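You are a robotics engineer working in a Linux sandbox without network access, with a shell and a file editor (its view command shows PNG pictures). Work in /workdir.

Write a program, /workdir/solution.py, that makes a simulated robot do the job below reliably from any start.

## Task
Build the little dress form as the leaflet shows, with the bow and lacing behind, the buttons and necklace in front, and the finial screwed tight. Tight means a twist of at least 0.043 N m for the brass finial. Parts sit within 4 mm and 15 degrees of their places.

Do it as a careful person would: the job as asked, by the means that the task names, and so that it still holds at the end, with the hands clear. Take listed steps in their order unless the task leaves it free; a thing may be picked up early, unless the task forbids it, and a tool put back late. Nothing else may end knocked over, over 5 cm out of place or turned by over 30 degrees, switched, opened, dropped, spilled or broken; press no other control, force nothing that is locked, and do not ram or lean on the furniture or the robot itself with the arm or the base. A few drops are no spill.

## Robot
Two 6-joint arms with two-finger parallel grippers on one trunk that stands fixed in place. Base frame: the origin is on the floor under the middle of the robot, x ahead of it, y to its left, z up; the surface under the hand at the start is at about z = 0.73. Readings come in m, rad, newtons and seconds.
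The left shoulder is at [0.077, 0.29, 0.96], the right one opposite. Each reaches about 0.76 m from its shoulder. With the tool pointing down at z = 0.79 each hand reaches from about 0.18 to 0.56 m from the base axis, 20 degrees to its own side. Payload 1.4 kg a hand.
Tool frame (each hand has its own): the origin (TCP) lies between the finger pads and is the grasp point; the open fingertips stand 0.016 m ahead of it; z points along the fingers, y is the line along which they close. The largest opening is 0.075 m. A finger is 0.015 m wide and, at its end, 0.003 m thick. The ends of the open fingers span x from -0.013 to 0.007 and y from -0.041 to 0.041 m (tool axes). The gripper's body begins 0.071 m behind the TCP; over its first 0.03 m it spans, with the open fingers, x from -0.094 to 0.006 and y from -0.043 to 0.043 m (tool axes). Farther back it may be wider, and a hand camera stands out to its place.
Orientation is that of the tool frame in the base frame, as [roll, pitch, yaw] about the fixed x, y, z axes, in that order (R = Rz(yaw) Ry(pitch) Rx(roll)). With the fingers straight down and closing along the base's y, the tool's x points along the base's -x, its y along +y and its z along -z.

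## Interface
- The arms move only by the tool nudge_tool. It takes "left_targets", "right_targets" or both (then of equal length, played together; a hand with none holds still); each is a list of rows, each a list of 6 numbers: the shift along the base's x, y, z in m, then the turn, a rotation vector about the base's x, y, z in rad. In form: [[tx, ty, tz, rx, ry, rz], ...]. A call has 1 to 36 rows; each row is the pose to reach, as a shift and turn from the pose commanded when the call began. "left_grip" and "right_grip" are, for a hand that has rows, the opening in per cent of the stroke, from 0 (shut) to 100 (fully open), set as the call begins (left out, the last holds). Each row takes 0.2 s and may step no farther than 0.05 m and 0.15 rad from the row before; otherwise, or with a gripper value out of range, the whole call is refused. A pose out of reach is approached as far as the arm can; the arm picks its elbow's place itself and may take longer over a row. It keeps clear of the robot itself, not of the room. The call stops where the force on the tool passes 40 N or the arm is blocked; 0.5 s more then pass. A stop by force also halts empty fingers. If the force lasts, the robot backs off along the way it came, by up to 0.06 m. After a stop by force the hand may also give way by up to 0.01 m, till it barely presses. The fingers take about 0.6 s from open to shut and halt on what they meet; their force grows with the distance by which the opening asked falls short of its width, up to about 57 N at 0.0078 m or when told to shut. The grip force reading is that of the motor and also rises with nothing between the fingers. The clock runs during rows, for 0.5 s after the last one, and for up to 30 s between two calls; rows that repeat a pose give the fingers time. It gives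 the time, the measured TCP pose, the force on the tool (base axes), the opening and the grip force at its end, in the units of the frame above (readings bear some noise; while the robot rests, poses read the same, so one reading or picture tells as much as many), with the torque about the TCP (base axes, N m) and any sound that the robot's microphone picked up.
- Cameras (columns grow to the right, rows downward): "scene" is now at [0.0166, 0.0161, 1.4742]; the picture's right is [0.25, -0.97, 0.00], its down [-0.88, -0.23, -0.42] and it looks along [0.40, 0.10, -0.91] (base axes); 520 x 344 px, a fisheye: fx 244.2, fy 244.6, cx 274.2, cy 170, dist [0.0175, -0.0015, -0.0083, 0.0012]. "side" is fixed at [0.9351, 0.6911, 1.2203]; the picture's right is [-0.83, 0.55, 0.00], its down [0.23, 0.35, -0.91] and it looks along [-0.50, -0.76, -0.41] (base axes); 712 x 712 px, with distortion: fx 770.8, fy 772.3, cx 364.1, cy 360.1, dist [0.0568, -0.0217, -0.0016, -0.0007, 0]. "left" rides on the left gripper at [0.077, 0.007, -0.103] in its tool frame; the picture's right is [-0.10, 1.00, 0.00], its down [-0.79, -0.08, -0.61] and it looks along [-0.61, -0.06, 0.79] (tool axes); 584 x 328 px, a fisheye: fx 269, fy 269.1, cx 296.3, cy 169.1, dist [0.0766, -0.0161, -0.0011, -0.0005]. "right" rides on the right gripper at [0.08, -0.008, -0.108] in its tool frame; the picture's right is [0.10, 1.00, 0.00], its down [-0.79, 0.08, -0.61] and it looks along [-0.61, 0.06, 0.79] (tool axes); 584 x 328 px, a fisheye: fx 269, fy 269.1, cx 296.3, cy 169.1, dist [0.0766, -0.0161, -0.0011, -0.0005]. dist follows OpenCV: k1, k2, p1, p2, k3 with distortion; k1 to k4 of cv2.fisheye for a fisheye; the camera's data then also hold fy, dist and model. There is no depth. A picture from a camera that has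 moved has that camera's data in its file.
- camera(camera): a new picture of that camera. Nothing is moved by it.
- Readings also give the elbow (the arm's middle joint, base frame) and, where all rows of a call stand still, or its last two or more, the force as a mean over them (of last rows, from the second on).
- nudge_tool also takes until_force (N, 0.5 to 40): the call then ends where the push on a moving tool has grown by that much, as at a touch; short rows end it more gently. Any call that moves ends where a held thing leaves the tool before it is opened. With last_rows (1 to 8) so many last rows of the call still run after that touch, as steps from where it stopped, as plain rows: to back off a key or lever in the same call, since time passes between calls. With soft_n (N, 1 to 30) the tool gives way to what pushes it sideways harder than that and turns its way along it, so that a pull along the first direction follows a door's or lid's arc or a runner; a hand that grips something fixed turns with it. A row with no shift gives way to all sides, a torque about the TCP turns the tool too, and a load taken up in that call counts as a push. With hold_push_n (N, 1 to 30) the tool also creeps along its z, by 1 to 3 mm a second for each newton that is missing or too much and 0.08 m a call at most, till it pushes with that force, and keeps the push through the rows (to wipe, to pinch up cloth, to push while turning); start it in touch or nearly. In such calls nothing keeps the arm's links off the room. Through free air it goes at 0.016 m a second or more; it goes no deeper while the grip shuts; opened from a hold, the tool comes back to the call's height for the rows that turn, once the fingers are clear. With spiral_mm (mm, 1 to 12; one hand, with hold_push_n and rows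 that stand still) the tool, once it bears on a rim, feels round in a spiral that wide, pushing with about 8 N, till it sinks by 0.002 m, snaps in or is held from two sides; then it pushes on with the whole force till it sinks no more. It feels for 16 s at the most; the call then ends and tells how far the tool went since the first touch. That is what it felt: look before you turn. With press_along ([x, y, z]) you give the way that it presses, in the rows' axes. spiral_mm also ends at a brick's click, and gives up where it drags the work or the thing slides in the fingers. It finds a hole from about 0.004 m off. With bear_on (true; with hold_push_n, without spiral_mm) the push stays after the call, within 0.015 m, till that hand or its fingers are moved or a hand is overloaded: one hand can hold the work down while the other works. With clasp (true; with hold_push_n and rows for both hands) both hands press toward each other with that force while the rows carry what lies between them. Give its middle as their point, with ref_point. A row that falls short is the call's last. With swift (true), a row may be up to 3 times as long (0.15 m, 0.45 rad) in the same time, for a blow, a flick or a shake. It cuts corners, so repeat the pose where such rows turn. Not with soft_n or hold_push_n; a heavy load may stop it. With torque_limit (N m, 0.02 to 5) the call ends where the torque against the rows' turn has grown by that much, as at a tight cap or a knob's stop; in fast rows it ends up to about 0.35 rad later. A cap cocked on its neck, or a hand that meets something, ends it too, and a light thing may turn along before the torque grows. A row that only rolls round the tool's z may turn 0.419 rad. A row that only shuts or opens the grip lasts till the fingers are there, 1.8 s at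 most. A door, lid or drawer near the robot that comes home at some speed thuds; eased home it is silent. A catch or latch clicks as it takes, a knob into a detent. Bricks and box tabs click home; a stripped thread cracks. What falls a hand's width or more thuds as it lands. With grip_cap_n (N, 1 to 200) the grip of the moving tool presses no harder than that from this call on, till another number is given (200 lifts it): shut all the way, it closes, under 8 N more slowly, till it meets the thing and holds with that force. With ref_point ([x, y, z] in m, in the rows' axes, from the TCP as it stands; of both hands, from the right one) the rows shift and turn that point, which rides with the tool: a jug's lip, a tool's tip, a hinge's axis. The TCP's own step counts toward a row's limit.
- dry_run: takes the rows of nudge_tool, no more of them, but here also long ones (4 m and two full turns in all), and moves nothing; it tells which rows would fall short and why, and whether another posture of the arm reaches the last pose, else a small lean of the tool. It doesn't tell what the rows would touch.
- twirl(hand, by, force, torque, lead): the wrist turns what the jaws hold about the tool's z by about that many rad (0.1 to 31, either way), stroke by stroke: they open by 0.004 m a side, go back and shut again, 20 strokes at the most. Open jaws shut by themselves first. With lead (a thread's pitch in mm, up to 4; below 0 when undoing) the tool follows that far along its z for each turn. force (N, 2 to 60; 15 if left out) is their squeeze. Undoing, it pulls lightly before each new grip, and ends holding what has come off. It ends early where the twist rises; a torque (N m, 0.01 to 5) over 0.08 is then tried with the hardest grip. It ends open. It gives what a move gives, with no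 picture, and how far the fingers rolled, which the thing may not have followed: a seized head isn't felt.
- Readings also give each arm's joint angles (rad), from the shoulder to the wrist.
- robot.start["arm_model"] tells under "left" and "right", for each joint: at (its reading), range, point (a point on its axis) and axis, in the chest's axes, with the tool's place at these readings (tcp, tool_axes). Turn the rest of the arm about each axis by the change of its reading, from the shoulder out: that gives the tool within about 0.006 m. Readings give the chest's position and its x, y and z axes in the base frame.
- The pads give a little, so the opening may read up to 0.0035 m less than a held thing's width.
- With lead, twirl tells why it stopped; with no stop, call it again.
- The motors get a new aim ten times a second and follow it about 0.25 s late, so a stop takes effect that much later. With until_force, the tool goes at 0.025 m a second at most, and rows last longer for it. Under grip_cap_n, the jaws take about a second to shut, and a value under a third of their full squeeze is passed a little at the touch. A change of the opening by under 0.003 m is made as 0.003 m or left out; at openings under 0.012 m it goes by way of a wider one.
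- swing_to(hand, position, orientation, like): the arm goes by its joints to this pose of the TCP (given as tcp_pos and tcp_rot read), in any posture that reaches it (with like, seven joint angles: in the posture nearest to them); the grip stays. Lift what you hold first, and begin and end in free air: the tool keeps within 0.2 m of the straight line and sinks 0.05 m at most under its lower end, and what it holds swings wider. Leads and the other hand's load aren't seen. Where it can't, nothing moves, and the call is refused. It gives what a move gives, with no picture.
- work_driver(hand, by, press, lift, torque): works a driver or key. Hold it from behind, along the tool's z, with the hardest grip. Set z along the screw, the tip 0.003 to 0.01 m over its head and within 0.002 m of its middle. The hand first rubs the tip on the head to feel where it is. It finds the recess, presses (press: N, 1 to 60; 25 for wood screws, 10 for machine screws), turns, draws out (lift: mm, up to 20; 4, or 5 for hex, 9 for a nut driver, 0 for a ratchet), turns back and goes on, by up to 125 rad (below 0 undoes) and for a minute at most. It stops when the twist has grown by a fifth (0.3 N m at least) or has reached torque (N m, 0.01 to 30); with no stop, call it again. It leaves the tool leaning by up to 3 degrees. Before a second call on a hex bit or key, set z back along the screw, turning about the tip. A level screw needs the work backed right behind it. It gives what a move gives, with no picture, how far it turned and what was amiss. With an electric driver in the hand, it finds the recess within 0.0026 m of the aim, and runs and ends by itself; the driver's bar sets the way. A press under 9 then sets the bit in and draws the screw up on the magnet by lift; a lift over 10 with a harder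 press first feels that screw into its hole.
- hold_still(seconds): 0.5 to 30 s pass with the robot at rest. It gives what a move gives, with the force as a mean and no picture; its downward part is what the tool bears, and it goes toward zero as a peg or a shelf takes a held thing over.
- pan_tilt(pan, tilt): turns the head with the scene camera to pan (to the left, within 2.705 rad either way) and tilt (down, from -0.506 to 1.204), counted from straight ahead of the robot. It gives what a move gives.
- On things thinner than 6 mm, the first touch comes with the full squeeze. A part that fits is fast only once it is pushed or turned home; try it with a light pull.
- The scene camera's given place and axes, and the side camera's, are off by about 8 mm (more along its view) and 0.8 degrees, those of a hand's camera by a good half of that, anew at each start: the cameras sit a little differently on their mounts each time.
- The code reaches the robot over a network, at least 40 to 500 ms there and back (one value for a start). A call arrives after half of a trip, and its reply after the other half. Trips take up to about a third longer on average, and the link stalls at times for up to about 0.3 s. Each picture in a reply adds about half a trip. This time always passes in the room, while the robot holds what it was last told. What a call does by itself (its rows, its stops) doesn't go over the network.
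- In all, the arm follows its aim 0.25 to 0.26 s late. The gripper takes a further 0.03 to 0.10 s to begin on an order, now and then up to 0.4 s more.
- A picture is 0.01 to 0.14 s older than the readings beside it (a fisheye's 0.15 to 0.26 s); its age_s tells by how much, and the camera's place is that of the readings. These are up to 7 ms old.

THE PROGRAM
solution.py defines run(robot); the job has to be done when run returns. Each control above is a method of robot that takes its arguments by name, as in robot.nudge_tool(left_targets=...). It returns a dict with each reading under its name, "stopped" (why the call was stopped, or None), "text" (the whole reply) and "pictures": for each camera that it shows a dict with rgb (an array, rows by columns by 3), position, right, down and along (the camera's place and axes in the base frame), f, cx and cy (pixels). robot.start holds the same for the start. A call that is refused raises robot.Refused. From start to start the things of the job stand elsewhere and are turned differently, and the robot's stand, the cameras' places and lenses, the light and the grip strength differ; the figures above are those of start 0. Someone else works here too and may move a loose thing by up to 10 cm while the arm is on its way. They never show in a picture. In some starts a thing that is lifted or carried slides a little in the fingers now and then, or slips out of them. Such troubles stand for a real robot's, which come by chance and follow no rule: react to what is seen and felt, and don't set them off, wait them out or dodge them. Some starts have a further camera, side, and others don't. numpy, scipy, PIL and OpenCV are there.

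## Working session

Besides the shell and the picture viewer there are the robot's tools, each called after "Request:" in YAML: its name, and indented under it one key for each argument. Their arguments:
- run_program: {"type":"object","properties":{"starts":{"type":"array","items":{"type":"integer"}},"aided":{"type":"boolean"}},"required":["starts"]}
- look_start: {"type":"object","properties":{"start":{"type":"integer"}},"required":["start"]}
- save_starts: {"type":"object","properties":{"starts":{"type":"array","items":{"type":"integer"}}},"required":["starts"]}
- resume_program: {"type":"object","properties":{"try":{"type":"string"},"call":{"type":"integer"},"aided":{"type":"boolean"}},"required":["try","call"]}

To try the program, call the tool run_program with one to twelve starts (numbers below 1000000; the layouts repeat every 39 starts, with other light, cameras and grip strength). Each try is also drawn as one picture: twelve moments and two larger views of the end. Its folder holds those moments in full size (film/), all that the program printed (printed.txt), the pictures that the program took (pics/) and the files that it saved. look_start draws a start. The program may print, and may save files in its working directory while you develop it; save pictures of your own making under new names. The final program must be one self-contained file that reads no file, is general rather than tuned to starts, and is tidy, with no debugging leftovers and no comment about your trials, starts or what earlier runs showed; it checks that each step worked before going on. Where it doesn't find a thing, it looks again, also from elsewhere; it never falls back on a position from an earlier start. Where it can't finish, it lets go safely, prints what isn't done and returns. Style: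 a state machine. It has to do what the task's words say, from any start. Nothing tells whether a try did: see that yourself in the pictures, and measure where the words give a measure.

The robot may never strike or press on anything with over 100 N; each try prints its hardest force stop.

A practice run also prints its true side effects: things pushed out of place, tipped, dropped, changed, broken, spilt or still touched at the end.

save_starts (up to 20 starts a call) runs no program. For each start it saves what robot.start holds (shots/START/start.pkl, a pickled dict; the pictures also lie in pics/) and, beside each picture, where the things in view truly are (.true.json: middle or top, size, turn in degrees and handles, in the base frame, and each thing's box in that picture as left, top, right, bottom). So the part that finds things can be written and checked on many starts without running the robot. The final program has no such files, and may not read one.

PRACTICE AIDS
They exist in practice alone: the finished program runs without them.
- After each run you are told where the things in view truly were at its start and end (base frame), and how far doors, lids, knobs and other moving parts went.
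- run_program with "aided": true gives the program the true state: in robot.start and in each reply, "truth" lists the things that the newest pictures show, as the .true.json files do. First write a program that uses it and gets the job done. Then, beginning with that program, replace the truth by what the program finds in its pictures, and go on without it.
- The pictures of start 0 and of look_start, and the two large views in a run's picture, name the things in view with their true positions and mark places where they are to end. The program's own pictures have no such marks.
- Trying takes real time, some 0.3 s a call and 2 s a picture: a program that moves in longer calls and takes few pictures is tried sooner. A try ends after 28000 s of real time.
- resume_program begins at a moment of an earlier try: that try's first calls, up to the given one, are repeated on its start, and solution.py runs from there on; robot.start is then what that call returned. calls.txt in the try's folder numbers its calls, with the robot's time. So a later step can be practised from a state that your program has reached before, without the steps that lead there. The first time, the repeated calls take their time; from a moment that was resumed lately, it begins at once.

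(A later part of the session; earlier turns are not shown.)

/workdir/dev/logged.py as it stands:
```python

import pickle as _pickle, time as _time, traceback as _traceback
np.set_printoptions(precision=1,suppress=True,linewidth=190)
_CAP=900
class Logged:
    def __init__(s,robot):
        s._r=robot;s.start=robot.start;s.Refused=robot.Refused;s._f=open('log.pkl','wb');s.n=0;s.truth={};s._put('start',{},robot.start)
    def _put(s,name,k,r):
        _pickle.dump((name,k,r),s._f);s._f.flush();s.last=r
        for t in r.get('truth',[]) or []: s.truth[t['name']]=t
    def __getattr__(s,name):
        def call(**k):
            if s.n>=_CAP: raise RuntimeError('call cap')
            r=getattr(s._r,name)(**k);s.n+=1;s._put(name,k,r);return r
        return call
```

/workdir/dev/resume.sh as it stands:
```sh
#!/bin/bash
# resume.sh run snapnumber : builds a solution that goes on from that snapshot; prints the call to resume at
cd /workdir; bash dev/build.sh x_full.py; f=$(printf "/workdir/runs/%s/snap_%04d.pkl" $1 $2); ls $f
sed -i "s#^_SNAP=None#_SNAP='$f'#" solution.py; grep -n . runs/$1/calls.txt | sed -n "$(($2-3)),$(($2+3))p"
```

```bash
cd /workdir && cat runs/046_start401/printed.txt; for r in 046_start400 046_start401 046_start402 046_start403 046_start404 047_start405 047_start406 047_start407 047_start408 047_start409 047_start410; do echo "== $r: $(awk '{print $4}' runs/$r/calls.txt | sort | uniq -c | tr '\n' ' ')"; done; awk 'NF>4' runs/047_start405/calls.txt | head; echo; awk '{d=$2-p; p=$2; if (d>12) print $0, " dt=",d}' runs/047_start405/calls.txt
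```

```text
Setback: the left arm stopped: stopped in row 5 (left hand): the held thing left the tool; the commanded pose is now the measured one.
The dress form is built.
== 046_start400:     213 camera     306 nudge_tool       1 pan_tilt 
== 046_start401:     248 camera     352 nudge_tool       1 pan_tilt 
== 046_start402:     242 camera     352 nudge_tool       1 pan_tilt 
== 046_start403:     228 camera     323 nudge_tool       1 pan_tilt 
== 046_start404:     218 camera     308 nudge_tool       1 pan_tilt 
== 047_start405:     220 camera     308 nudge_tool       1 pan_tilt 
== 047_start406:     265 camera     366 nudge_tool       1 pan_tilt 
== 047_start407:     204 camera     299 nudge_tool       1 pan_tilt 
== 047_start408:     225 camera     321 nudge_tool       1 pan_tilt 
== 047_start409:     218 camera     314 nudge_tool       1 pan_tilt 
== 047_start410:     232 camera     328 nudge_tool       1 pan_tilt 

29 76.2 s nudge_tool  dt= 21.5
```

```bash
cd /workdir && ls src && wc -l src/* && sed -n '/^class Builder/,$p' solution.py | head -50; grep -n "^def \|^class " solution.py | wc -l
```

```text
10_geometry.py
20_kinematics.py
30_shapes.py
32_tables.py
34_parts.py
40_belief.py
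50_vision.py
55_search.py
60_room.py
70_rig.py
75_views.py
80_plans.py
85_handling.py
88_finial.py
90_builder.py
   113 src/10_geometry.py
   118 src/20_kinematics.py
   132 src/30_shapes.py
    34 src/32_tables.py
    38 src/34_parts.py
   176 src/40_belief.py
   403 src/50_vision.py
   297 src/55_search.py
   177 src/60_room.py
   152 src/70_rig.py
    87 src/75_views.py
   342 src/80_plans.py
   435 src/85_handling.py
   231 src/88_finial.py
   209 src/90_builder.py
  2944 total
class Builder:
    """Each state takes one step, checks it and returns the next state; None ends the job."""

    def __init__(self, robot):
        self.robot, self.rig = robot, Rig(robot)
        self.belief = self.rig.belief
        self.move = self.sweep = self.setback = None
        self.last_places = []
        self.setbacks = self.surveys = self.retries = self.settlings = 0
        self.tumbled, self.tight, self.turns = False, False, 0.0

    def run(self):
        state = self.find_board
        for _ in range(MOST_STEPS):
            try:
                state = state()
            except Setback as setback:
                print(f"Setback: {setback}.")
                self.setback, self.setbacks = setback, self.setbacks + 1
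                state = self.recover if self.setbacks <= MOST_SETBACKS else None
            if state is None:
                break
        self.finish()

    def find_board(self):
        rig, belief = self.rig, self.belief
        for pan, tilt in ((-0.15, 1.0), (0.25, 1.1), (-0.4, 0.85)):
            self.robot.pan_tilt(pan=pan, tilt=tilt)
            if find_board(belief, rig.picture("scene")) or "board" in belief.value:
                for hand in SIDE:
                    rig.park(hand)
                    rig.grip(hand, STROKE)
                if find_board(belief, rig.picture("scene")):
                    return self.survey
        print("The board can't be found.")
        return None

    def survey(self):
        """Looks over the whole board, which also shows the arms' errors."""
        if self.surveys == MOST_SURVEYS:
            print("Not found: " + ", ".join(name for name in ORDER if name not in self.belief.value) + ".")
            return None
        self.surveys += 1
        views = survey(self.rig, work_top(self.belief, 0.03), 10)
        if calibrate(self.belief, views) < SUPPORT_NEEDED and not self.belief.parts():
            return self.find_board
        return self.take_in(views)

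    def search(self):
        """Looks for a missing part round the place where it was last."""
165
```

```bash
cd /workdir && cat src/90_builder.py && cat src/70_rig.py
```

```text
# ---------------------------------------------------------------------------------------
# The state machine.
# ---------------------------------------------------------------------------------------

MOST_STEPS, MOST_SETBACKS, MOST_SURVEYS, MOST_RETRIES, MOST_TURNS, MOST_SETTLINGS = 180, 25, 4, 2, 10, 3
SETBACKS_A_SURVEY = 5


class Builder:
    """Each state takes one step, checks it and returns the next state; None ends the job."""

    def __init__(self, robot):
        self.robot, self.rig = robot, Rig(robot)
        self.belief = self.rig.belief
        self.move = self.sweep = self.setback = None
        self.last_places = []
        self.setbacks = self.surveys = self.retries = self.settlings = 0
        self.tumbled, self.tight, self.turns = False, False, 0.0

    def run(self):
        state = self.find_board
        for _ in range(MOST_STEPS):
            try:
                state = state()
            except Setback as setback:
                print(f"Setback: {setback}.")
                self.setback, self.setbacks = setback, self.setbacks + 1
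                state = self.recover if self.setbacks <= MOST_SETBACKS else None
            if state is None:
                break
        self.finish()

    def find_board(self):
        rig, belief = self.rig, self.belief
        for pan, tilt in ((-0.15, 1.0), (0.25, 1.1), (-0.4, 0.85)):
            self.robot.pan_tilt(pan=pan, tilt=tilt)
            if find_board(belief, rig.picture("scene")) or "board" in belief.value:
                for hand in SIDE:
                    rig.park(hand)
                    rig.grip(hand, STROKE)
                if find_board(belief, rig.picture("scene")):
                    return self.survey
        print("The board can't be found.")
        return None

    def survey(self):
        """Looks over the whole board, which also shows the arms' errors."""
        if self.surveys == MOST_SURVEYS:
            print("Not found: " + ", ".join(name for name in ORDER if name not in self.belief.value) + ".")
            return None
        self.surveys += 1
        views = survey(self.rig, work_top(self.belief, 0.03), 10)
        if calibrate(self.belief, views) < SUPPORT_NEEDED and not self.belief.parts():
            return self.find_board
        return self.take_in(views)

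    def search(self):
        """Looks for a missing part round the place where it was last."""
        points = work_top(self.belief, 0.02)
        points = points[length((points - self.last_places.pop())[:, :2]) < 0.13]
        return self.take_in(survey(self.rig, points, 4))

    def take_in(self, views):
        belief = self.belief
        forget_unseen(belief, views)
        had_foot = "foot" in belief.value
        Search(belief, views).find(self.tumbled, 0.5 - 0.05 * max(self.surveys - 1, 0))
        self.tumbled, self.rig.misses = True, {}
        for view in views:
            track(belief, view)
        if "foot" in belief.value and not had_foot:
            foot = belief.value["foot"]
            belief.value["foot"] = foot @ spin(wrap(yaw_of(foot), np.pi / 2) - yaw_of(foot))
        return self.examine if self.surveys > 1 else self.decide

    def decide(self):
        belief, self.rig.work = self.belief, {}
        whole = len(belief.parts()) == len(ORDER)
        if len(free_hands(belief)) < len(SIDE):
            self.retries += 1
            return self.fit if whole and self.move.spot is None and self.retries <= MOST_RETRIES else self.put_aside
        if not whole:
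            return self.search if self.last_places else self.survey
        self.surveys, self.last_places = 0, []
        check_loose_parts(self.rig)
        if is_built(belief, "finial"):
            return self.inspect if self.tight else self.take_finial
        self.move = next_move(belief, self.rig.random)
        if self.move is None:
            raise Lost(ORDER[len(built(belief))], "is out of reach as it seems to lie")
        return self.pull if self.move.hold.kind == BY_HOOK else self.fetch

    def pull(self):
        pull_in(self.rig, self.move)
        self.belief.forget(self.move.hold.name)
        self.last_places.append(self.move.spot[:3, 3])
        return self.decide

    def fetch(self):
        self.retries = 0
        pick(self.rig, self.move)
        return self.fit if self.move.spot is None else self.stage

    def stage(self):
        put_down(self.rig, self.move)
        return self.decide

    def put_aside(self):
        """Frees the hand of a part that can't go on the way it is held."""
        spot = spot_aside(self.belief, self.move.hand, self.move.hold, self.last_places, self.rig.random)
        if spot is None:
            raise Setback(f"there is no place for the {self.move.hold.name}")
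        self.move = self.move._replace(spot=spot)
        return self.stage()

    def fit(self):
        hand, name, lenient = self.move.hand, self.move.hold.name, self.retries == MOST_RETRIES
        if name == "neck":
            show_socket(self.rig, hand)
        if not turn_for_seat(self.belief, hand, name):
            return self.put_aside
        if name == "finial":
            self.sweep, self.turns = start_thread(self.rig, hand, lenient), 0.0
            return self.screw
        fit(self.rig, hand, lenient)
        return self.decide

    def take_finial(self):
        self.sweep = Sweep(self.rig)
        self.sweep.come(0.0)
        self.sweep.take(0.0)
        return self.screw

    def screw(self):
        self.turns += self.sweep.span / (2 * np.pi)
        left = min(THREAD_LENGTH - PITCH * self.turns, thread_left(self.belief) - 0.25 * MM)
        self.tight = stroke(self.sweep, careful=left < 0.45 * MM)
        if self.tight or self.turns > MOST_TURNS:
            self.sweep.leave()
            return self.inspect
        if self.sweep.span < WIDE_SWEEP:
            self.sweep.leave()
            return self.take_finial
        self.sweep.take(0.0)
        return self.screw

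    def inspect(self):
        """Looks with both hands whether the form stands straight and untwisted."""
        rig, belief = self.rig, self.belief
        self.sweep = Sweep(rig)
        self.sweep.hover(0.0)
        if read_twist(rig, OTHER[self.sweep.hand]) is None:
            raise Setback("the hoops can't be made out")
        look_at(rig, "finial", [self.sweep.hand])
        return self.straighten if faults_of(belief, 2.5 * MM) and self.settlings < MOST_SETTLINGS else None

    def straighten(self):
        settle(self.sweep, yaw_of(invert(self.belief.place("foot")) @ self.belief.place("neck")))
        self.settlings += 1
        return self.inspect

    def recover(self):
        """Forgets what is no longer known after a setback, and gets the hands clear."""
        rig, belief = self.rig, self.belief
        while rig.work:
            hand, tool = rig.work.popitem()
            belief.failures[hand] += (tool,)
        lost = {self.setback.name} if isinstance(self.setback, Lost) else set()
        lost |= {belief.held(hand) for hand in SIDE if belief.held(hand) and not rig.holds(hand)}
        for name in lost:
            self.last_places.append(belief.place(name)[:3, 3])
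            belief.forget(name)
        for hand in SIDE:
            back_off(rig, hand, LIFT if lost else TRAVEL_GAP)
        for hand in free_hands(belief):
            rig.park(hand, make_way=False)
        if lost:
            foot = belief.place("foot")[:3, 3] if "foot" in belief.value else np.inf
            return self.examine if length((self.last_places[-1] - foot)[:2]) < 0.03 else self.decide
        if self.setbacks % SETBACKS_A_SURVEY or len(free_hands(belief)) < len(SIDE):
            return self.decide
        loosen_form(belief, 4)
        return self.survey

    def examine(self):
        """Looks whether the next part, if it is missing, is on the form after all."""
        name = next(iter(empty_seats(self.belief)), None)
        if name is None or not find_on_form(self.rig, name):
            return self.decide
        check_home(self.belief, name)
        return self.examine

    def finish(self):
        """Puts down what is still held, takes the hands clear and says what isn't done."""
        belief = self.belief
        steps = [self.put_aside] * (len(free_hands(belief)) < len(SIDE))
        steps += [lambda hand=hand: self.rig.park(hand) for hand in SIDE if "board" in belief.value]
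        for step in steps:
            try:
                step()
            except Setback as setback:
                print(f"Setback: {setback}.")
        undone = [f"the {name} isn't fitted" for name in ORDER[1:] if not is_built(belief, name)]
        undone = undone or faults_of(belief, 4 * MM) + ["the finial isn't tight"] * (not self.tight)
        print("Not done: " + "; ".join(undone) + "." if undone else "The dress form is built.")


def run(robot):
    Builder(robot).run()
# ---------------------------------------------------------------------------------------
# The robot's controls, in terms of true poses.
# ---------------------------------------------------------------------------------------

class Setback(Exception):
    """A step didn't come out as it should."""


ROWS_A_CALL, ROW_SHIFT, ROW_TURN = 36, 0.049, 0.148
HELD_BACK = 6 * DEG
PARKED = {hand: inverse(side, shift([0.22, 0.4 * side, 1.02]) @ tool_turn(0.35 * side, 0.2))
          for hand, side in SIDE.items()}


def paced(side, path, speeds):
    """The rows of a path whose steps may be taken at these speeds (m a row), eased in and out."""
    tools = forward(side, path).tool
    marks = carry(tools, np.array([(0, 0, 0.016), (0.09, 0, -0.11), (-0.06, 0, -0.17)]))
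    went, turned = length(np.diff(marks, axis=0)).max(-1), length(gap(tools[:-1], tools[1:])[:, 3:])
    along = np.cumsum(went) - went / 2
    ends = np.minimum(along, went.sum() - along)
    speeds = np.minimum(speeds, np.sqrt(0.02 * (ends + MM)))
    speeds = np.sqrt(np.min(speeds**2 + 0.02 * abs(along[:, None] - along), 1))
    time = np.r_[0, np.cumsum(np.maximum(went / speeds, turned / 0.13) + 1e-9)]
    ticks = np.linspace(0, time[-1], 2 + int(time[-1]))[1:]
    return np.stack([np.interp(ticks, time, angles) for angles in path.T], -1)


def sense_after(sense, steps):
    """On which side of their play the joints lie after each of some steps."""
    senses = []
    for step in steps:
        sense = np.clip(sense + step / 0.004, -1, 1)
        senses.append(sense)
    return np.array(senses)


class Rig:
    def __init__(self, robot):
        self.robot, self.belief, self.reading = robot, Belief(), robot.start
        self.aims, self.blank, self.work, self.misses = {}, {}, {}, {}
        self.looked_for, self.random = set(), np.random.default_rng(0)
        for hand, side in SIDE.items():
            posture = Posture(self.angles(hand), np.zeros(6), self.width(hand))
            self.belief.move_arm(hand, posture)
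            self.aims[hand] = forward(side, posture.q).tool
        for hand in SIDE:
            self.blank[hand] = View(hand, robot.start["pictures"][hand], self.belief.posture)
            self.blank[hand].aim(self.belief)

    def angles(self, hand):
        return np.array(self.reading[f"{hand}_joint angles"])[JOINTS_READ]

    def width(self, hand):
        return self.reading[f"{hand}_width"]

    def holds(self, hand):
        return self.width(hand) > 4.5 * MM and self.reading[f"{hand}_finger_force"] > 12

    def picture(self, source):
        picture = self.robot.camera(camera=source)["pictures"][source]
        if source not in SIDE:
            axes = np.stack([picture[key] for key in ("right", "down", "along")], -1)
            self.belief.put("scene camera", pose(rot(rotvec(axes)), picture["position"]),
                            sigmas(8, 12, 0.8, 0.8))
        return View(source, picture, self.belief.posture)

    def look(self, hand, skip=()):
        """Takes a picture, corrects the belief by it and counts how often in a row each thing was missed."""
        view = self.picture(hand)
        view.seen = track(self.belief, view, skip)
        for name, seen in view.seen.items():
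            self.misses[name] = 0 if seen.support > 0.22 else self.misses.get(name, 0) + (seen.points > 30)
        return view

    def command(self, hand, tools, opening=None, trail=None):
        """One call that takes the tool, as the robot reckons it, through some poses."""
        first = gap(self.aims[hand], tools[0])
        if length(first[:3]) > ROW_SHIFT or length(first[3:]) > ROW_TURN:
            self.command(hand, tool_line(self.aims[hand], tools[0], 0.02))
        orders = {f"{hand}_targets": gap(self.aims[hand], tools).tolist()}
        if opening is not None:
            orders[f"{hand}_grip"] = float(np.clip(100 * opening / STROKE, 0, 100))
        try:
            self.reading = self.robot.nudge_tool(**orders)
        except self.robot.Refused as refusal:
            raise Setback(f"a move was refused: {refusal}") from refusal
        for each, before in list(self.belief.posture.items()):
            q = self.angles(each)
            steps = [q - before.q]
            if each == hand and trail is not None and len(trail) > 3 and not self.reading["stopped"]:
                steps = np.diff(np.vstack([before.q, trail]), axis=0) + (q - trail[-1]) / len(trail)
            self.belief.move_arm(each, Posture(q, sense_after(before.sense, steps)[-1], self.width(each)))
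        self.aims[hand] = tools[-1]
        if self.reading["stopped"] or "out of reach" in self.reading["text"]:
            self.aims[hand] = forward(SIDE[hand], self.angles(hand)).tool
            raise Setback(f"the {hand} arm stopped: {self.reading['stopped'] or 'out of reach'}")
        if trail is not None and abs(self.angles(hand) - trail[-1]).max() > HELD_BACK:
            raise Setback(f"the {hand} arm is held back")

    def make_up(self, hand, share):
        """Lets the next move make up for a share of what the arm has stayed behind its aim."""
        now = forward(SIDE[hand], self.angles(hand)).tool
        self.aims[hand] = nudged(self.aims[hand], share * gap(self.aims[hand], now))

    def follow(self, hand, path, speeds, opening=None, rest=1):
        """Moves an arm along true joint angles, from where it is, and lets it come to rest."""
        side, now = SIDE[hand], self.belief.posture[hand]
        rows = paced(side, path, np.broadcast_to(speeds, len(path))[1:])
        senses = sense_after(now.sense, np.diff(np.vstack([path[0], rows]), axis=0))
        read = rows - self.belief.joint_error(hand, rows, senses, abs(rows - path[0]))
        read = np.vstack([read] + [read[-1:]] * rest)
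        for part in np.array_split(read, -(-len(read) // ROWS_A_CALL)):
            self.command(hand, forward(side, part).tool, opening, part)

    def travel(self, hand, goal, opening=None, margin=TRAVEL_GAP):
        """Takes an arm to these joint angles on a free way, with the other one out of it."""
        width = max(self.width(hand), opening or 0)
        room = Room(self.belief, hand, width)
        path = room.path(goal, margin) if room.gaps(goal) > 0 else None
        if path is None:
            self.park(OTHER[hand], make_way=False)
            room = Room(self.belief, hand, width)
            path = room.path(goal, margin) if room.gaps(goal) > -STACK_PADDING else None
        if path is None:
            raise Setback(f"the {hand} arm has no free way")
        self.follow(hand, path, np.clip(0.9 * room.gaps(path), 0.008, 0.045), opening)
        self.make_up(hand, 0.5)

    def glide(self, hand, *tools, speed=0.008, opening=None, rest=1):
        """Moves the tool in straight lines through some true poses."""
        corners = [self.belief.place(hand), *tools]
        line = np.concatenate([tool_line(a, b) for a, b in zip(corners, corners[1:])])
        path = np.vstack([self.belief.joints(hand), self.belief.solve(hand, line)])
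        if not np.all(joint_room(path) > -0.05):
            raise Setback(f"the {hand} arm can't reach")
        self.make_up(hand, 0.9 * np.exp(-len(line) / 6))
        self.follow(hand, path, speed, opening, rest)

    def grip(self, hand, opening):
        self.command(hand, self.aims[hand][None], opening)

    def is_parked(self, hand):
        return abs(self.belief.joints(hand) - PARKED[hand]).max() < 0.15

    def park(self, hand, make_way=True):
        if self.is_parked(hand):
            return
        if make_way or Room(self.belief, hand).path(PARKED[hand]) is not None:
            self.travel(hand, PARKED[hand])
```

```bash
cd /workdir && cat dev/build.sh; ls dev; cat dev/x_full.py 2>/dev/null | head -120; grep -n -i -E "debug|trial|start [0-9]|earlier run|TODO|open\(|pickle|truth|imwrite|\.save" solution.py | head -20
```

```text
#!/bin/bash
# build.sh [tail ...]: core.py from src; with tails also a logging solution.py
cd /workdir; cat src/*.py > core.py
if [ $# -gt 0 ]; then (cd dev; cat ../core.py logged.py "$@") > solution.py; fi
both.sh
build.sh
ed.py
fit_small.py
fitfinger.py
fitshape.py
logged.py
mk_small.py
resume.sh
s_arm.py
s_depth.py
s_fin.py
s_lower.py
s_reach.py
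s_recon.py
s_tape.py
s_tight.py
s_watch.py
t_arm.py
t_arm2.py
t_bias.py
t_board.py
t_board2.py
t_box.py
t_busy.py
t_cal.py
t_creep.py
t_crop.py
t_fin.py
t_fin2.py
t_find.py
t_footyaw.py
t_head.py
t_kin.py
t_lay.py
t_lying.py
t_ortho.py
t_plan.py
t_search.py
t_track.py
t_track2.py
util.py
v_crop.py
v_fin.py
v_over.py
v_pics.py
v_small.py
x_full.py
x_survey.py
z.py
import sys as _sys
_TN={'cast foot':'foot','turned column':'column','large skirt hoop':'large hoop','middle skirt hoop':'middle hoop','small skirt hoop':'small hoop','hip block':'hip','corset block':'corset','bust block':'bust','neck piece':'neck','brass finial':'finial','teal project board':'board'}
_OFF={'hip':-.005,'corset':.0026,'bust':.0033}
_SNAP=None
_run=run;_D={};_T0=_time.time()
def _note(*a):
    f=_D.setdefault('f',None) or _D.__setitem__('f',open('notes.txt','w')) or _D['f']
    r=_D['robot'];print(f"[{r.n} t{_D['rig'].reading['t']:.0f} c{_time.process_time():.0f}]",*a,file=f,flush=True)
def _plain(b): return dict(b.__dict__,posture={h:tuple(p) for h,p in b.posture.items()})
def _truth_errors(b,r):
    T={_TN[t['name']]:t for t in r.last.get('truth',[]) or [] if t['name'] in _TN};o=[]
    for n in b.parts():
        if n in T and (b.parent[n]!='board' or n==_D.get('name') or n=='foot'):
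            t=T[n];F=b.place(n);h=HEIGHT[n]+(0 if n=='finial' else .008 if n=='neck' else .011)
            c=carry(F,np.array([0,-_OFF.get(n,0),h/2]));e=(c-np.array(t['centre']))*1000
            y=wrap(np.degrees(yaw_of(F))-t['yaw'],360 if n in FACED else 90)
            o.append(f"{n[:3]}({e[0]:.1f},{e[1]:.1f},{e[2]:.1f}|{y:.0f}|{lean_of(F)*57.3:.0f}/{t['tilt']})")
    return ' '.join(o[:1]+o[1:][-3:])
def _wrap(owner,name,after=None,before=None):
    f=getattr(owner,name)
    def g(*a,**k):
        if before: before(*a,**k)
        x=f(*a,**k)
        if after: after(x,*a,**k)
        return x
    setattr(owner,name,g)
def _looked(v,rig,hand,skip=()):
    b=rig.belief;want=[n for n in v.seen if n in (hand,'board',_D.get('name')) or (n in ORDER and b.parent[n]!='board')]
    bad=[n for n in v.seen if n not in want and v.seen[n].support<.5 and v.seen[n].points>25]
    _note('look',hand[0],' '.join(f'{n[:3]}:{v.seen[n].support:.2f}/{v.seen[n].closeness:.2f}/{v.seen[n].points}' for n in want[:2]+want[2:][-3:]+bad),'||',_truth_errors(b,_D['robot']))
    _pickle.dump((_D['robot'].n,hand,_plain(b)),_D['bf']);_D['bf'].flush()
def _state(name):
    def before(s):
        m=s.move;extra=''
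        if name in('fetch','pull'):
            _D['name']=m.hold.name;T=s.belief.place(m.hold.name)@m.turn@m.grasp
            extra=f"{m.hold.name} {m.hand} ease {m.ease:.2f} tilt {np.degrees(np.arctan2(-T[2,0],-T[2,2])):.0f} skew {np.degrees(wrap(yaw_of(m.turn),np.pi/2)):.0f} "+('seat' if m.spot is None else f'spot {m.spot[:2,3]*1000} lean {lean_of(m.spot)*57.3:.0f}')
        if name=='recover': extra=str(s.setback)+' @'+' < '.join(f'{x.name}:{x.lineno}' for x in _traceback.extract_tb(s.setback.__traceback__)[:0:-1])
        _note('STATE',name,extra)
        if name=='decide' and not any(s.belief.held(h) for h in SIDE):
            _pickle.dump(dict(belief=_plain(s.belief),aims=s.rig.aims,tight=s.tight,last_places=s.last_places,turns=s.turns,start=_D['start']),open(f"snap_{_D['robot'].n:04d}.pkl",'wb'))
    return before
def _hooks():
    me=_sys.modules[__name__] if __name__ in _sys.modules else None
    G=type('G',(),{'__getattr__':lambda s,k:globals()[k],'__setattr__':lambda s,k,v:globals().__setitem__(k,v)})()
    _wrap(Rig,'look',_looked)
    _wrap(Rig,'glide',lambda x,rig,hand,*tools,**k:_note('glide',hand[0],'miss',miss_of(rig.belief,hand,tools[-1])*1000,gap(tools[-1],rig.belief.place(hand))[3:]*57.3))
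    _wrap(Rig,'travel',lambda x,rig,hand,goal,*a,**k:_note('travel',hand[0],'off',(rig.belief.joints(hand)-goal)*57.3))
    _wrap(Rig,'grip',lambda x,rig,hand,o:_note('grip',hand[0],f'{o*1000:.0f} -> {rig.width(hand)*1000:.1f}'))
    _wrap(G,'read_twist',lambda x,rig,*a:_note('twist unclear') if x is None else _note('twist',x*57.3,f'wind {wind_up(x)*57.3:.1f} thread {thread_left(rig.belief)*1000:.1f}',[(t['name'][:3],t['yaw']) for t in _D['robot'].last.get('truth',[]) or [] if 'hoop' in t['name'] or 'bust' in t['name'] or 'foot' in t['name'] or 'neck' in t['name']],_truth_errors(rig.belief,_D['robot'])))
    _wrap(G,'socket_yaw',lambda x,*a:_note('socket',x[0]*57.3,x[1]))
    _wrap(G,'watch',lambda x,*a,**k:_note('watch',x))
    _wrap(G,'find_on_form',lambda x,*a,**k:_note('find_on_form',x))
    Search.log=();_wrap(Search,'candidates',lambda x,S,*a:setattr(S,'log',list(S.log)+x))
    _wrap(Search,'find',lambda x,S,*a,**k:_note('found',' '.join(f'{n[:3]}:{max(g.score for g in S.log if g.name==n):.2f}'+('' if n in S.belief.value else '(MISSING)') for n in ORDER if any(g.name==n for g in S.log))))
    _wrap(G,'calibrate',lambda x,*a,**k:_note('calibrate',x))
    for n in ('find_board','survey','search','decide','pull','fetch','stage','put_aside','fit','take_finial','screw','inspect','straighten','recover','examine','finish'): _wrap(Builder,n,before=_state(n))
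_DROPS={}
_STOP_AT_SCREW=True
_STOP_AFTER=None
def _drops():
    import os
    todo={n:list(x) for n,x in _DROPS.get(int(os.getcwd().split('start')[-1].split('_')[0]),{}).items()};follow=Rig.follow
    def f(rig,hand,path,speeds,opening=None,rest=1):
        name=rig.belief.held(hand)
        to_seat=any(x.name=='line_up' for x in _traceback.extract_stack())
        if not todo.get(name) or len(path)<30 or np.ndim(speeds)==0: return follow(rig,hand,path,speeds,opening,rest)
        if todo[name][0] is None or (not to_seat and todo[name][0]>.55):
            if todo[name][0] is None: todo[name].pop(0)
            return follow(rig,hand,path,speeds,opening,rest)
        k=min(max(int(todo[name].pop(0)*len(path)),3),len(path)-4)
        follow(rig,hand,path[:k],speeds[:k],None,0);_note('DROP',name,(rig.belief.place(name)[:3,3]-rig.belief.place('foot')[:3,3])*1000)
        follow(rig,hand,path[k:k+4],speeds[k:k+4],rig.width(hand)+.008,0);rig.grip(hand,0.)
        raise Setback('the arm stopped: a held thing left the tool')
    Rig.follow=f
    if _STOP_AT_SCREW: Builder.screw=lambda s:s.sweep.let_go() or s.sweep.leave()
def run(robot):
    if _DROPS: _drops()
    robot=_D['robot']=Logged(robot);_D['bf']=open('beliefs.pkl','wb');_hooks()
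    _D['start']=robot.start;snap=_pickle.load(open(_SNAP,'rb')) if _SNAP else None
    if snap: now=robot.start;robot.start=_D['start']=dict(now,pictures=snap['start']['pictures'])
    builder=Builder(robot);_D['rig']=rig=builder.rig
    if snap:
        robot.start=snap['start'];rig.blank=Rig(robot).blank
        snap['belief'].setdefault('failures',{h:() for h in SIDE});rig.belief.__dict__=dict(snap['belief'],posture={h:Posture(*p) for h,p in snap['belief']['posture'].items()})
        rig.aims=snap['aims'];builder.tight=snap['tight'];builder.last_places=snap['last_places'];builder.turns=snap.get('turns',0);builder.tumbled=True;builder.find_board=builder.decide
    try: builder.run()
    except Exception: _traceback.print_exc(file=_sys.stdout)
    import resource;_note('END rss',resource.getrusage(resource.RUSAGE_SELF).ru_maxrss//1024,'wall',round(_time.time()-_T0))
961:        trial = belief.copy()
962:        trial.value[name] = shift(depth * ray) @ trial.value[name]
963:        trial.loosen_along(name, np.r_[1 * MM * ray, 0, 0, 0])
964:        seen = fit_edges(trial, view, [name])
966:            score = closeness * points / (points + 5) - ((trial.value[name][:3, 3] - place) @ ray / 0.025) ** 2
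968:                best, least = (trial, seen), score
1042:    trials = []
1045:        trial = belief.copy()
1046:        trial.put("board", shift(middle) @ best_rectangle(teal, cell), sigmas(20, 0.5, 0.03, 2.5))
1047:        seen = fit_edges(trial, view, ["board"]).get("board", Sighting(0, 0, 0, 0))
1048:        trials.append((seen.support * seen.points / (seen.points + 30), trial))
1049:    score, trial = max(trials, key=lambda each: each[0])
1050:    belief.restore(trial)
1059:        trial = belief.copy()
1061:            track(trial, views[index])
1062:        support = np.mean([mean_support(fit_edges(at(trial, view), view, ["board"])) for view in views])
1064:            best, best_support = trial, support
1074:    trial, stack = belief.copy(), built(belief)
1075:    loosen_form(trial, 3)
1076:    sightings = [track(trial, view) for view in views] if belief.parts() else []
```

```bash
cd /workdir && cp solution.py /tmp/solution_validated_12.py && bash dev/resume.sh 040_start212 49 && grep -n "_CAP" solution.py | head; grep -n -A14 "^def check_loose_parts" core.py; grep -n -E "^\[(4[0-9]|5[0-9]|6[0-9]|7[0-9]|8[0-9]) " runs/040_start212/notes.txt | cut -c1-260 | head -60
```

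```text
/workdir/runs/040_start212/snap_0049.pkl
46:46 96.5 s nudge_tool
47:47 98.1 s nudge_tool
48:48 99.9 s nudge_tool
49:49 100.2 s camera
50:50 104.9 s nudge_tool
51:51 105.2 s camera
52:52 107.3 s nudge_tool
2948:_CAP=900
2957:            if s.n>=_CAP: raise RuntimeError('call cap')
2162:def check_loose_parts(rig):
2163-    """A loose part that has been missed in passing may now stand in a hand's way; it is looked for once."""
2164-    for name in rig.belief.parts():
2165-        if rig.misses.get(name, 0) > 1 and not is_built(rig.belief, name) and name not in rig.looked_for:
2166-            rig.looked_for.add(name)
2167-            raise Lost(name)
2168-
2169-
2170-def reconsider(belief, name, view):
2171-    """Takes another pose for a loose part if a close view bears it out clearly better."""
2172-    def refitted(turn):
2173-        trial = belief.copy()
2174-        trial.put(name, belief.value[name] @ turn, sigmas(2.5, 1.5, 6, 0 if name == "neck" else 8), "board")
2175-        seen = fit_edges(trial, view, [name])
2176-        return seen[name].closeness if name in seen else 0.0, trial
33:[40 t86 c17] glide l miss [-0.1  0.  -1. ] [0.1 0.1 0. ]
34:[41 t86 c18] look l boa:0.98/0.94/52 fin:0.84/0.56/50 || 
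35:[41 t86 c18] STATE stage 
36:[42 t92 c18] travel l off [ 0.1 -0.3  0.4 -0.1  0.4 -0. ]
37:[43 t92 c18] look l boa:0.61/0.37/133 fin:0.86/0.49/41 sma:0.07/0.03/292 || 
38:[44 t94 c18] glide l miss [ 1.3 -4.3  6.4] [-1.4 -0.6 -0.6]
39:[45 t94 c18] look l boa:0.37/0.18/107 fin:0.82/0.41/51 sma:0.13/0.06/252 || 
40:[46 t96 c18] glide l miss [ 1.7 -5.5  8.2] [-1.9 -0.4 -0.4]
41:[47 t98 c18] grip l 30 -> 29.7
42:[48 t100 c18] glide l miss [ 1.3  1.  -1.6] [0.5 0.2 0.1]
43:[49 t100 c18] look l lef:0.93/0.77/107 boa:0.59/0.33/140 fin:0.68/0.37/79 sma:0.06/0.02/293 || 
44:[49 t100 c18] STATE decide 
45:[49 t100 c19] STATE fetch column left ease 1.00 tilt 30 skew 0 seat
46:[50 t105 c19] travel l off [ 0.1 -0.1  0.1  0.4 -0.1 -0.1]
47:[51 t105 c19] look l lef:0.97/0.88/107 boa:0.79/0.55/90 col:0.96/0.79/122 sma:0.01/0.00/50 || 
48:[52 t107 c19] glide l miss [-0.2  1.3  1.2] [ 0.1 -0.  -0.1]
49:[53 t107 c19] look l lef:0.98/0.90/107 boa:0.71/0.40/91 col:0.96/0.79/131 sma:0.01/0.00/28 || 
50:[54 t109 c19] glide l miss [ 0.4 -0.1  0.4] [ 0.  -0.1 -0.2]
51:[55 t109 c19] look l lef:0.98/0.91/107 boa:0.69/0.35/94 col:0.97/0.82/133 || 
52:[56 t111 c19] grip l 0 -> 8.0
53:[57 t113 c19] glide l miss [ 0.2 -0.  -1. ] [ 0.   0.  -0.1]
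54:[58 t113 c19] look l boa:0.84/0.56/94 col:0.97/0.80/108 sma:0.01/0.00/51 || 
55:[58 t113 c19] STATE fit 
56:[59 t116 c19] travel l off [ 0.  -0.   0.3 -0.5 -0.3 -0.2]
57:[60 t120 c19] travel r off [ 0.1 -0.8 -0.1  1.   0.6  0.2]
58:[60 t120 c19] watch True
59:[61 t120 c20] look l boa:0.98/0.91/88 col:0.97/0.76/108 sma:0.02/0.00/86 || 
60:[62 t120 c20] look r rig:0.99/0.94/109 boa:0.71/0.53/113 col:0.95/0.74/70 sma:0.34/0.14/198 || 
61:[63 t123 c20] glide l miss [ 0.4 -0.2  0.5] [ 0.4 -0.1  0.4]
62:[64 t123 c20] look l boa:0.95/0.78/83 col:0.92/0.73/112 sma:0.02/0.00/110 || 
63:[65 t123 c20] look r rig:0.99/0.93/109 boa:0.73/0.57/113 col:0.93/0.72/66 sma:0.36/0.14/126 || 
64:[66 t125 c20] glide l miss [-0.4  0.5 -1.6] [ 0.3  0.3 -0.2]
65:[67 t125 c20] look l boa:0.95/0.76/82 col:0.95/0.77/108 sma:0.01/0.00/120 || 
66:[68 t125 c20] look r rig:0.99/0.95/110 boa:0.73/0.57/112 col:0.95/0.73/67 sma:0.36/0.18/117 || 
67:[69 t127 c20] glide l miss [ 0.  -0.1 -2.2] [ 0.1  0.2 -0.2]
68:[70 t127 c20] look l boa:0.95/0.75/83 col:0.95/0.74/109 sma:0.02/0.00/112 || 
69:[71 t127 c21] look r rig:0.99/0.94/110 boa:0.73/0.56/113 col:0.94/0.66/66 sma:0.35/0.15/115 || 
70:[72 t130 c21] glide l miss [-0.2 -0.3  1.6] [-0.2  0.  -0.2]
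71:[73 t131 c21] glide l miss [-0.3 -0.2  0. ] [-0.2  0.1 -0.2]
72:[74 t133 c21] grip l 28 -> 28.0
73:[75 t135 c21] glide l miss [ 0.3 -0.4 -2. ] [0.1 0.1 0. ]
74:[76 t135 c21] look l lef:0.94/0.83/106 boa:0.99/0.91/91 col:0.90/0.72/120 sma:0.01/0.00/68 || 
75:[77 t135 c21] look r rig:0.99/0.94/110 boa:0.72/0.54/113 col:0.95/0.75/85 sma:0.34/0.15/117 || 
76:[77 t135 c21] STATE decide 
77:[77 t135 c21] STATE fetch large hoop left ease 0.96 tilt 35 skew 0 seat
78:[78 t139 c21] travel l off [-0.1 -0.3  0.4 -0.7  0.2  0.3]
79:[79 t139 c21] look l lef:0.97/0.89/106 boa:0.99/0.93/80 lar:0.91/0.72/361 || 
80:[80 t141 c21] glide l miss [0.1 0.7 1.4] [0.  0.1 0.1]
81:[81 t141 c21] look l lef:0.99/0.90/106 boa:0.98/0.91/70 lar:0.92/0.71/424 || 
82:[82 t144 c21] glide l miss [-0.8  0.4  0.3] [0.1 0.2 0.1]
83:[83 t144 c22] look l lef:0.99/0.92/106 boa:0.97/0.85/68 lar:0.92/0.73/431 || 
84:[84 t145 c22] glide l miss [ 0.   0.3 -1.1] [0.1 0.2 0.1]
85:[85 t145 c22] look l lef:0.99/0.91/106 boa:0.95/0.81/68 lar:0.92/0.72/428 || 
86:[86 t147 c22] glide l miss [-0.2  1.  -2.6] [ 0.1  0.  -0.1]
87:[87 t147 c22] look l lef:0.99/0.92/106 boa:0.93/0.76/67 lar:0.92/0.73/427 || 
88:[88 t148 c22] glide l miss [ 0.4 -0.1 -0.7] [ 0.  -0.2 -0.2]
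89:[89 t150 c22] grip l 0 -> 8.0
```

```bash
cd /workdir && sed -i 's/^_CAP=900/_CAP=130/' solution.py && grep -n "^_CAP\|^_SNAP" solution.py
```

```text
2948:_CAP=130
2963:_SNAP='/workdir/runs/040_start212/snap_0049.pkl'
```

Request:
resume_program:
  try: "040_start212"
  call: 49

```text
start 212: the program ran to its end; ended at 304 s after 130 calls; force stops 0; side effects: df small is still touched; picture: runs/048_start212/film.png
truly, at the start (base frame, m): cast foot middle [0.404, -0.112, 0.752], turned -134.0 degrees; turned column middle [0.288, -0.09, 0.759], turned 110.0 degrees; large skirt hoop middle [0.591, -0.022, 0.755], turned -119.0 degrees; middle skirt hoop middle [0.347, -0.295, 0.755], turned -146.0 degrees; small skirt hoop middle [0.463, 0.041, 0.755], turned -104.0 degrees; hip block middle [0.233, -0.201, 0.758], turned 26.0 degrees; corset block middle [0.517, -0.157, 0.76], turned -159.0 degrees; bust block middle [0.55, 0.181, 0.761], turned -9.0 degrees; neck piece middle [0.444, -0.228, 0.752], turned -124.0 degrees; brass finial middle [0.326, -0.006, 0.748], turned 44.0 degrees; teal project board middle [0.426, -0.133, 0.734], turned -134.0 degrees; dress form leaflet middle [0.63, -0.329, 0.863], turned -135.0 degrees
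truly, at the end (base frame, m): cast foot middle [0.404, -0.112, 0.752], turned -134.0 degrees; turned column middle [0.404, -0.112, 0.775], turned -47.0 degrees; large skirt hoop middle [0.404, -0.112, 0.801], turned -137.0 degrees; middle skirt hoop middle [0.404, -0.113, 0.823], turned -137.0 degrees; small skirt hoop middle [0.405, -0.112, 0.856], turned -137.0 degrees; hip block middle [0.233, -0.201, 0.758], turned 26.0 degrees; corset block middle [0.517, -0.157, 0.76], turned -159.0 degrees; bust block middle [0.55, 0.181, 0.761], turned -9.0 degrees; neck piece middle [0.444, -0.228, 0.752], turned -124.0 degrees; brass finial middle [0.563, 0.102, 0.75], turned 93.0 degrees; teal project board middle [0.426, -0.133, 0.734], turned -134.0 degrees; dress form leaflet middle [0.63, -0.329, 0.863], turned -135.0 degrees
Setback: the small hoop isn't where it was expected.
Traceback (most recent call last):
  File "solution.py", line 3046, in run
    try: builder.run()
         ~~~~~~~~~~~^^
  File "solution.py", line 2759, in run
    state = state()
  File "solution.py", line 2982, in g
    x=f(*a,**k)
  File "solution.py", line 2860, in fit
    fit(self.rig, hand, lenient)
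    ~~~^^^^^^^^^^^^^^^^^^^^^^^^^
  File "solution.py", line 2453, in fit
    eyes = line_up(rig, hand, lenient)
  File "solution.py", line 2423, in line_up
    views = look_at(rig, below(name), eyes)
  File "solution.py", line 2159, in look_at
    return confirm(rig.belief, name, [rig.look(hand) for hand in eyes])
                                      ~~~~~~~~^^^^^^
  File "solution.py", line 2982, in g
    x=f(*a,**k)
  File "solution.py", line 1558, in look
    view = self.picture(hand)
  File "solution.py", line 1549, in picture
    picture = self.robot.camera(camera=source)["pictures"][source]
              ~~~~~~~~~~~~~~~~~^^^^^^^^^^^^^^^
  File "solution.py", line 2957, in call
    if s.n>=_CAP: raise RuntimeError('call cap')
                  ^^^^^^^^^^^^^^^^^^^^^^^^^^^^^^
RuntimeError: call cap
```

```bash
cd /workdir && cp core.py solution.py && md5sum solution.py && d=$(ls -d runs/048* | tail -1) && echo $d && cat $d/printed.txt | head -30 && grep -E "STATE|found|END" $d/notes.txt | cut -c1-220
```

```text
9acfaf6da133cf26632e57ba2909f0fc  solution.py
runs/048_start212
Setback: the small hoop isn't where it was expected.
Traceback (most recent call last):
  File "solution.py", line 3046, in run
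    try: builder.run()
         ~~~~~~~~~~~^^
  File "solution.py", line 2759, in run
    state = state()
  File "solution.py", line 2982, in g
    x=f(*a,**k)
  File "solution.py", line 2860, in fit
    fit(self.rig, hand, lenient)
    ~~~^^^^^^^^^^^^^^^^^^^^^^^^^
  File "solution.py", line 2453, in fit
    eyes = line_up(rig, hand, lenient)
  File "solution.py", line 2423, in line_up
    views = look_at(rig, below(name), eyes)
  File "solution.py", line 2159, in look_at
    return confirm(rig.belief, name, [rig.look(hand) for hand in eyes])
                                      ~~~~~~~~^^^^^^
  File "solution.py", line 2982, in g
    x=f(*a,**k)
  File "solution.py", line 1558, in look
    view = self.picture(hand)
  File "solution.py", line 1549, in picture
    picture = self.robot.camera(camera=source)["pictures"][source]
              ~~~~~~~~~~~~~~~~~^^^^^^^^^^^^^^^
  File "solution.py", line 2957, in call
    if s.n>=_CAP: raise RuntimeError('call cap')
                  ^^^^^^^^^^^^^^^^^^^^^^^^^^^^^^
RuntimeError: call cap
[0 t100 c1] STATE decide 
[0 t100 c2] STATE fetch column left ease 1.00 tilt 30 skew 0 seat
[4 t108 c2] STATE recover the small hoop isn't where it was expected @check_loose_parts:2167 < reach_for:2261 < pick:2284 < fetch:2836 < g:2982
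[6 t115 c2] STATE decide 
[6 t115 c2] STATE search 
[15 t135 c6] found sma:0.77
[15 t135 c7] STATE decide 
[15 t135 c7] STATE fetch column right ease 1.00 tilt 30 skew 0 seat
[24 t151 c8] STATE fit 
[44 t178 c11] STATE decide 
[44 t178 c11] STATE fetch large hoop left ease 0.96 tilt 35 skew 0 seat
[58 t199 c13] STATE fit 
[80 t224 c16] STATE decide 
[80 t224 c16] STATE fetch middle hoop right ease 1.00 tilt 30 skew 0 seat
[90 t244 c17] STATE fit 
[109 t269 c20] STATE decide 
[109 t269 c20] STATE fetch small hoop left ease 1.00 tilt 30 skew 0 seat
[120 t285 c21] STATE fit 
[130 t304 c23] END rss 237 wall 423
```

```bash
cd /workdir && cmp solution.py /tmp/solution_validated_12.py && echo same && for s in 310 400 401 402 403 404; do echo "== $s"; cat runs/046_start$s/printed.txt; done
```

```text
same
== 310
The dress form is built.
== 400
The dress form is built.
== 401
Setback: the left arm stopped: stopped in row 5 (left hand): the held thing left the tool; the commanded pose is now the measured one.
The dress form is built.
== 402
The dress form is built.
== 403
Setback: the finial isn't where it was expected.
Setback: the finial is out of reach as it seems to lie.
The dress form is built.
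== 404
The dress form is built.
```

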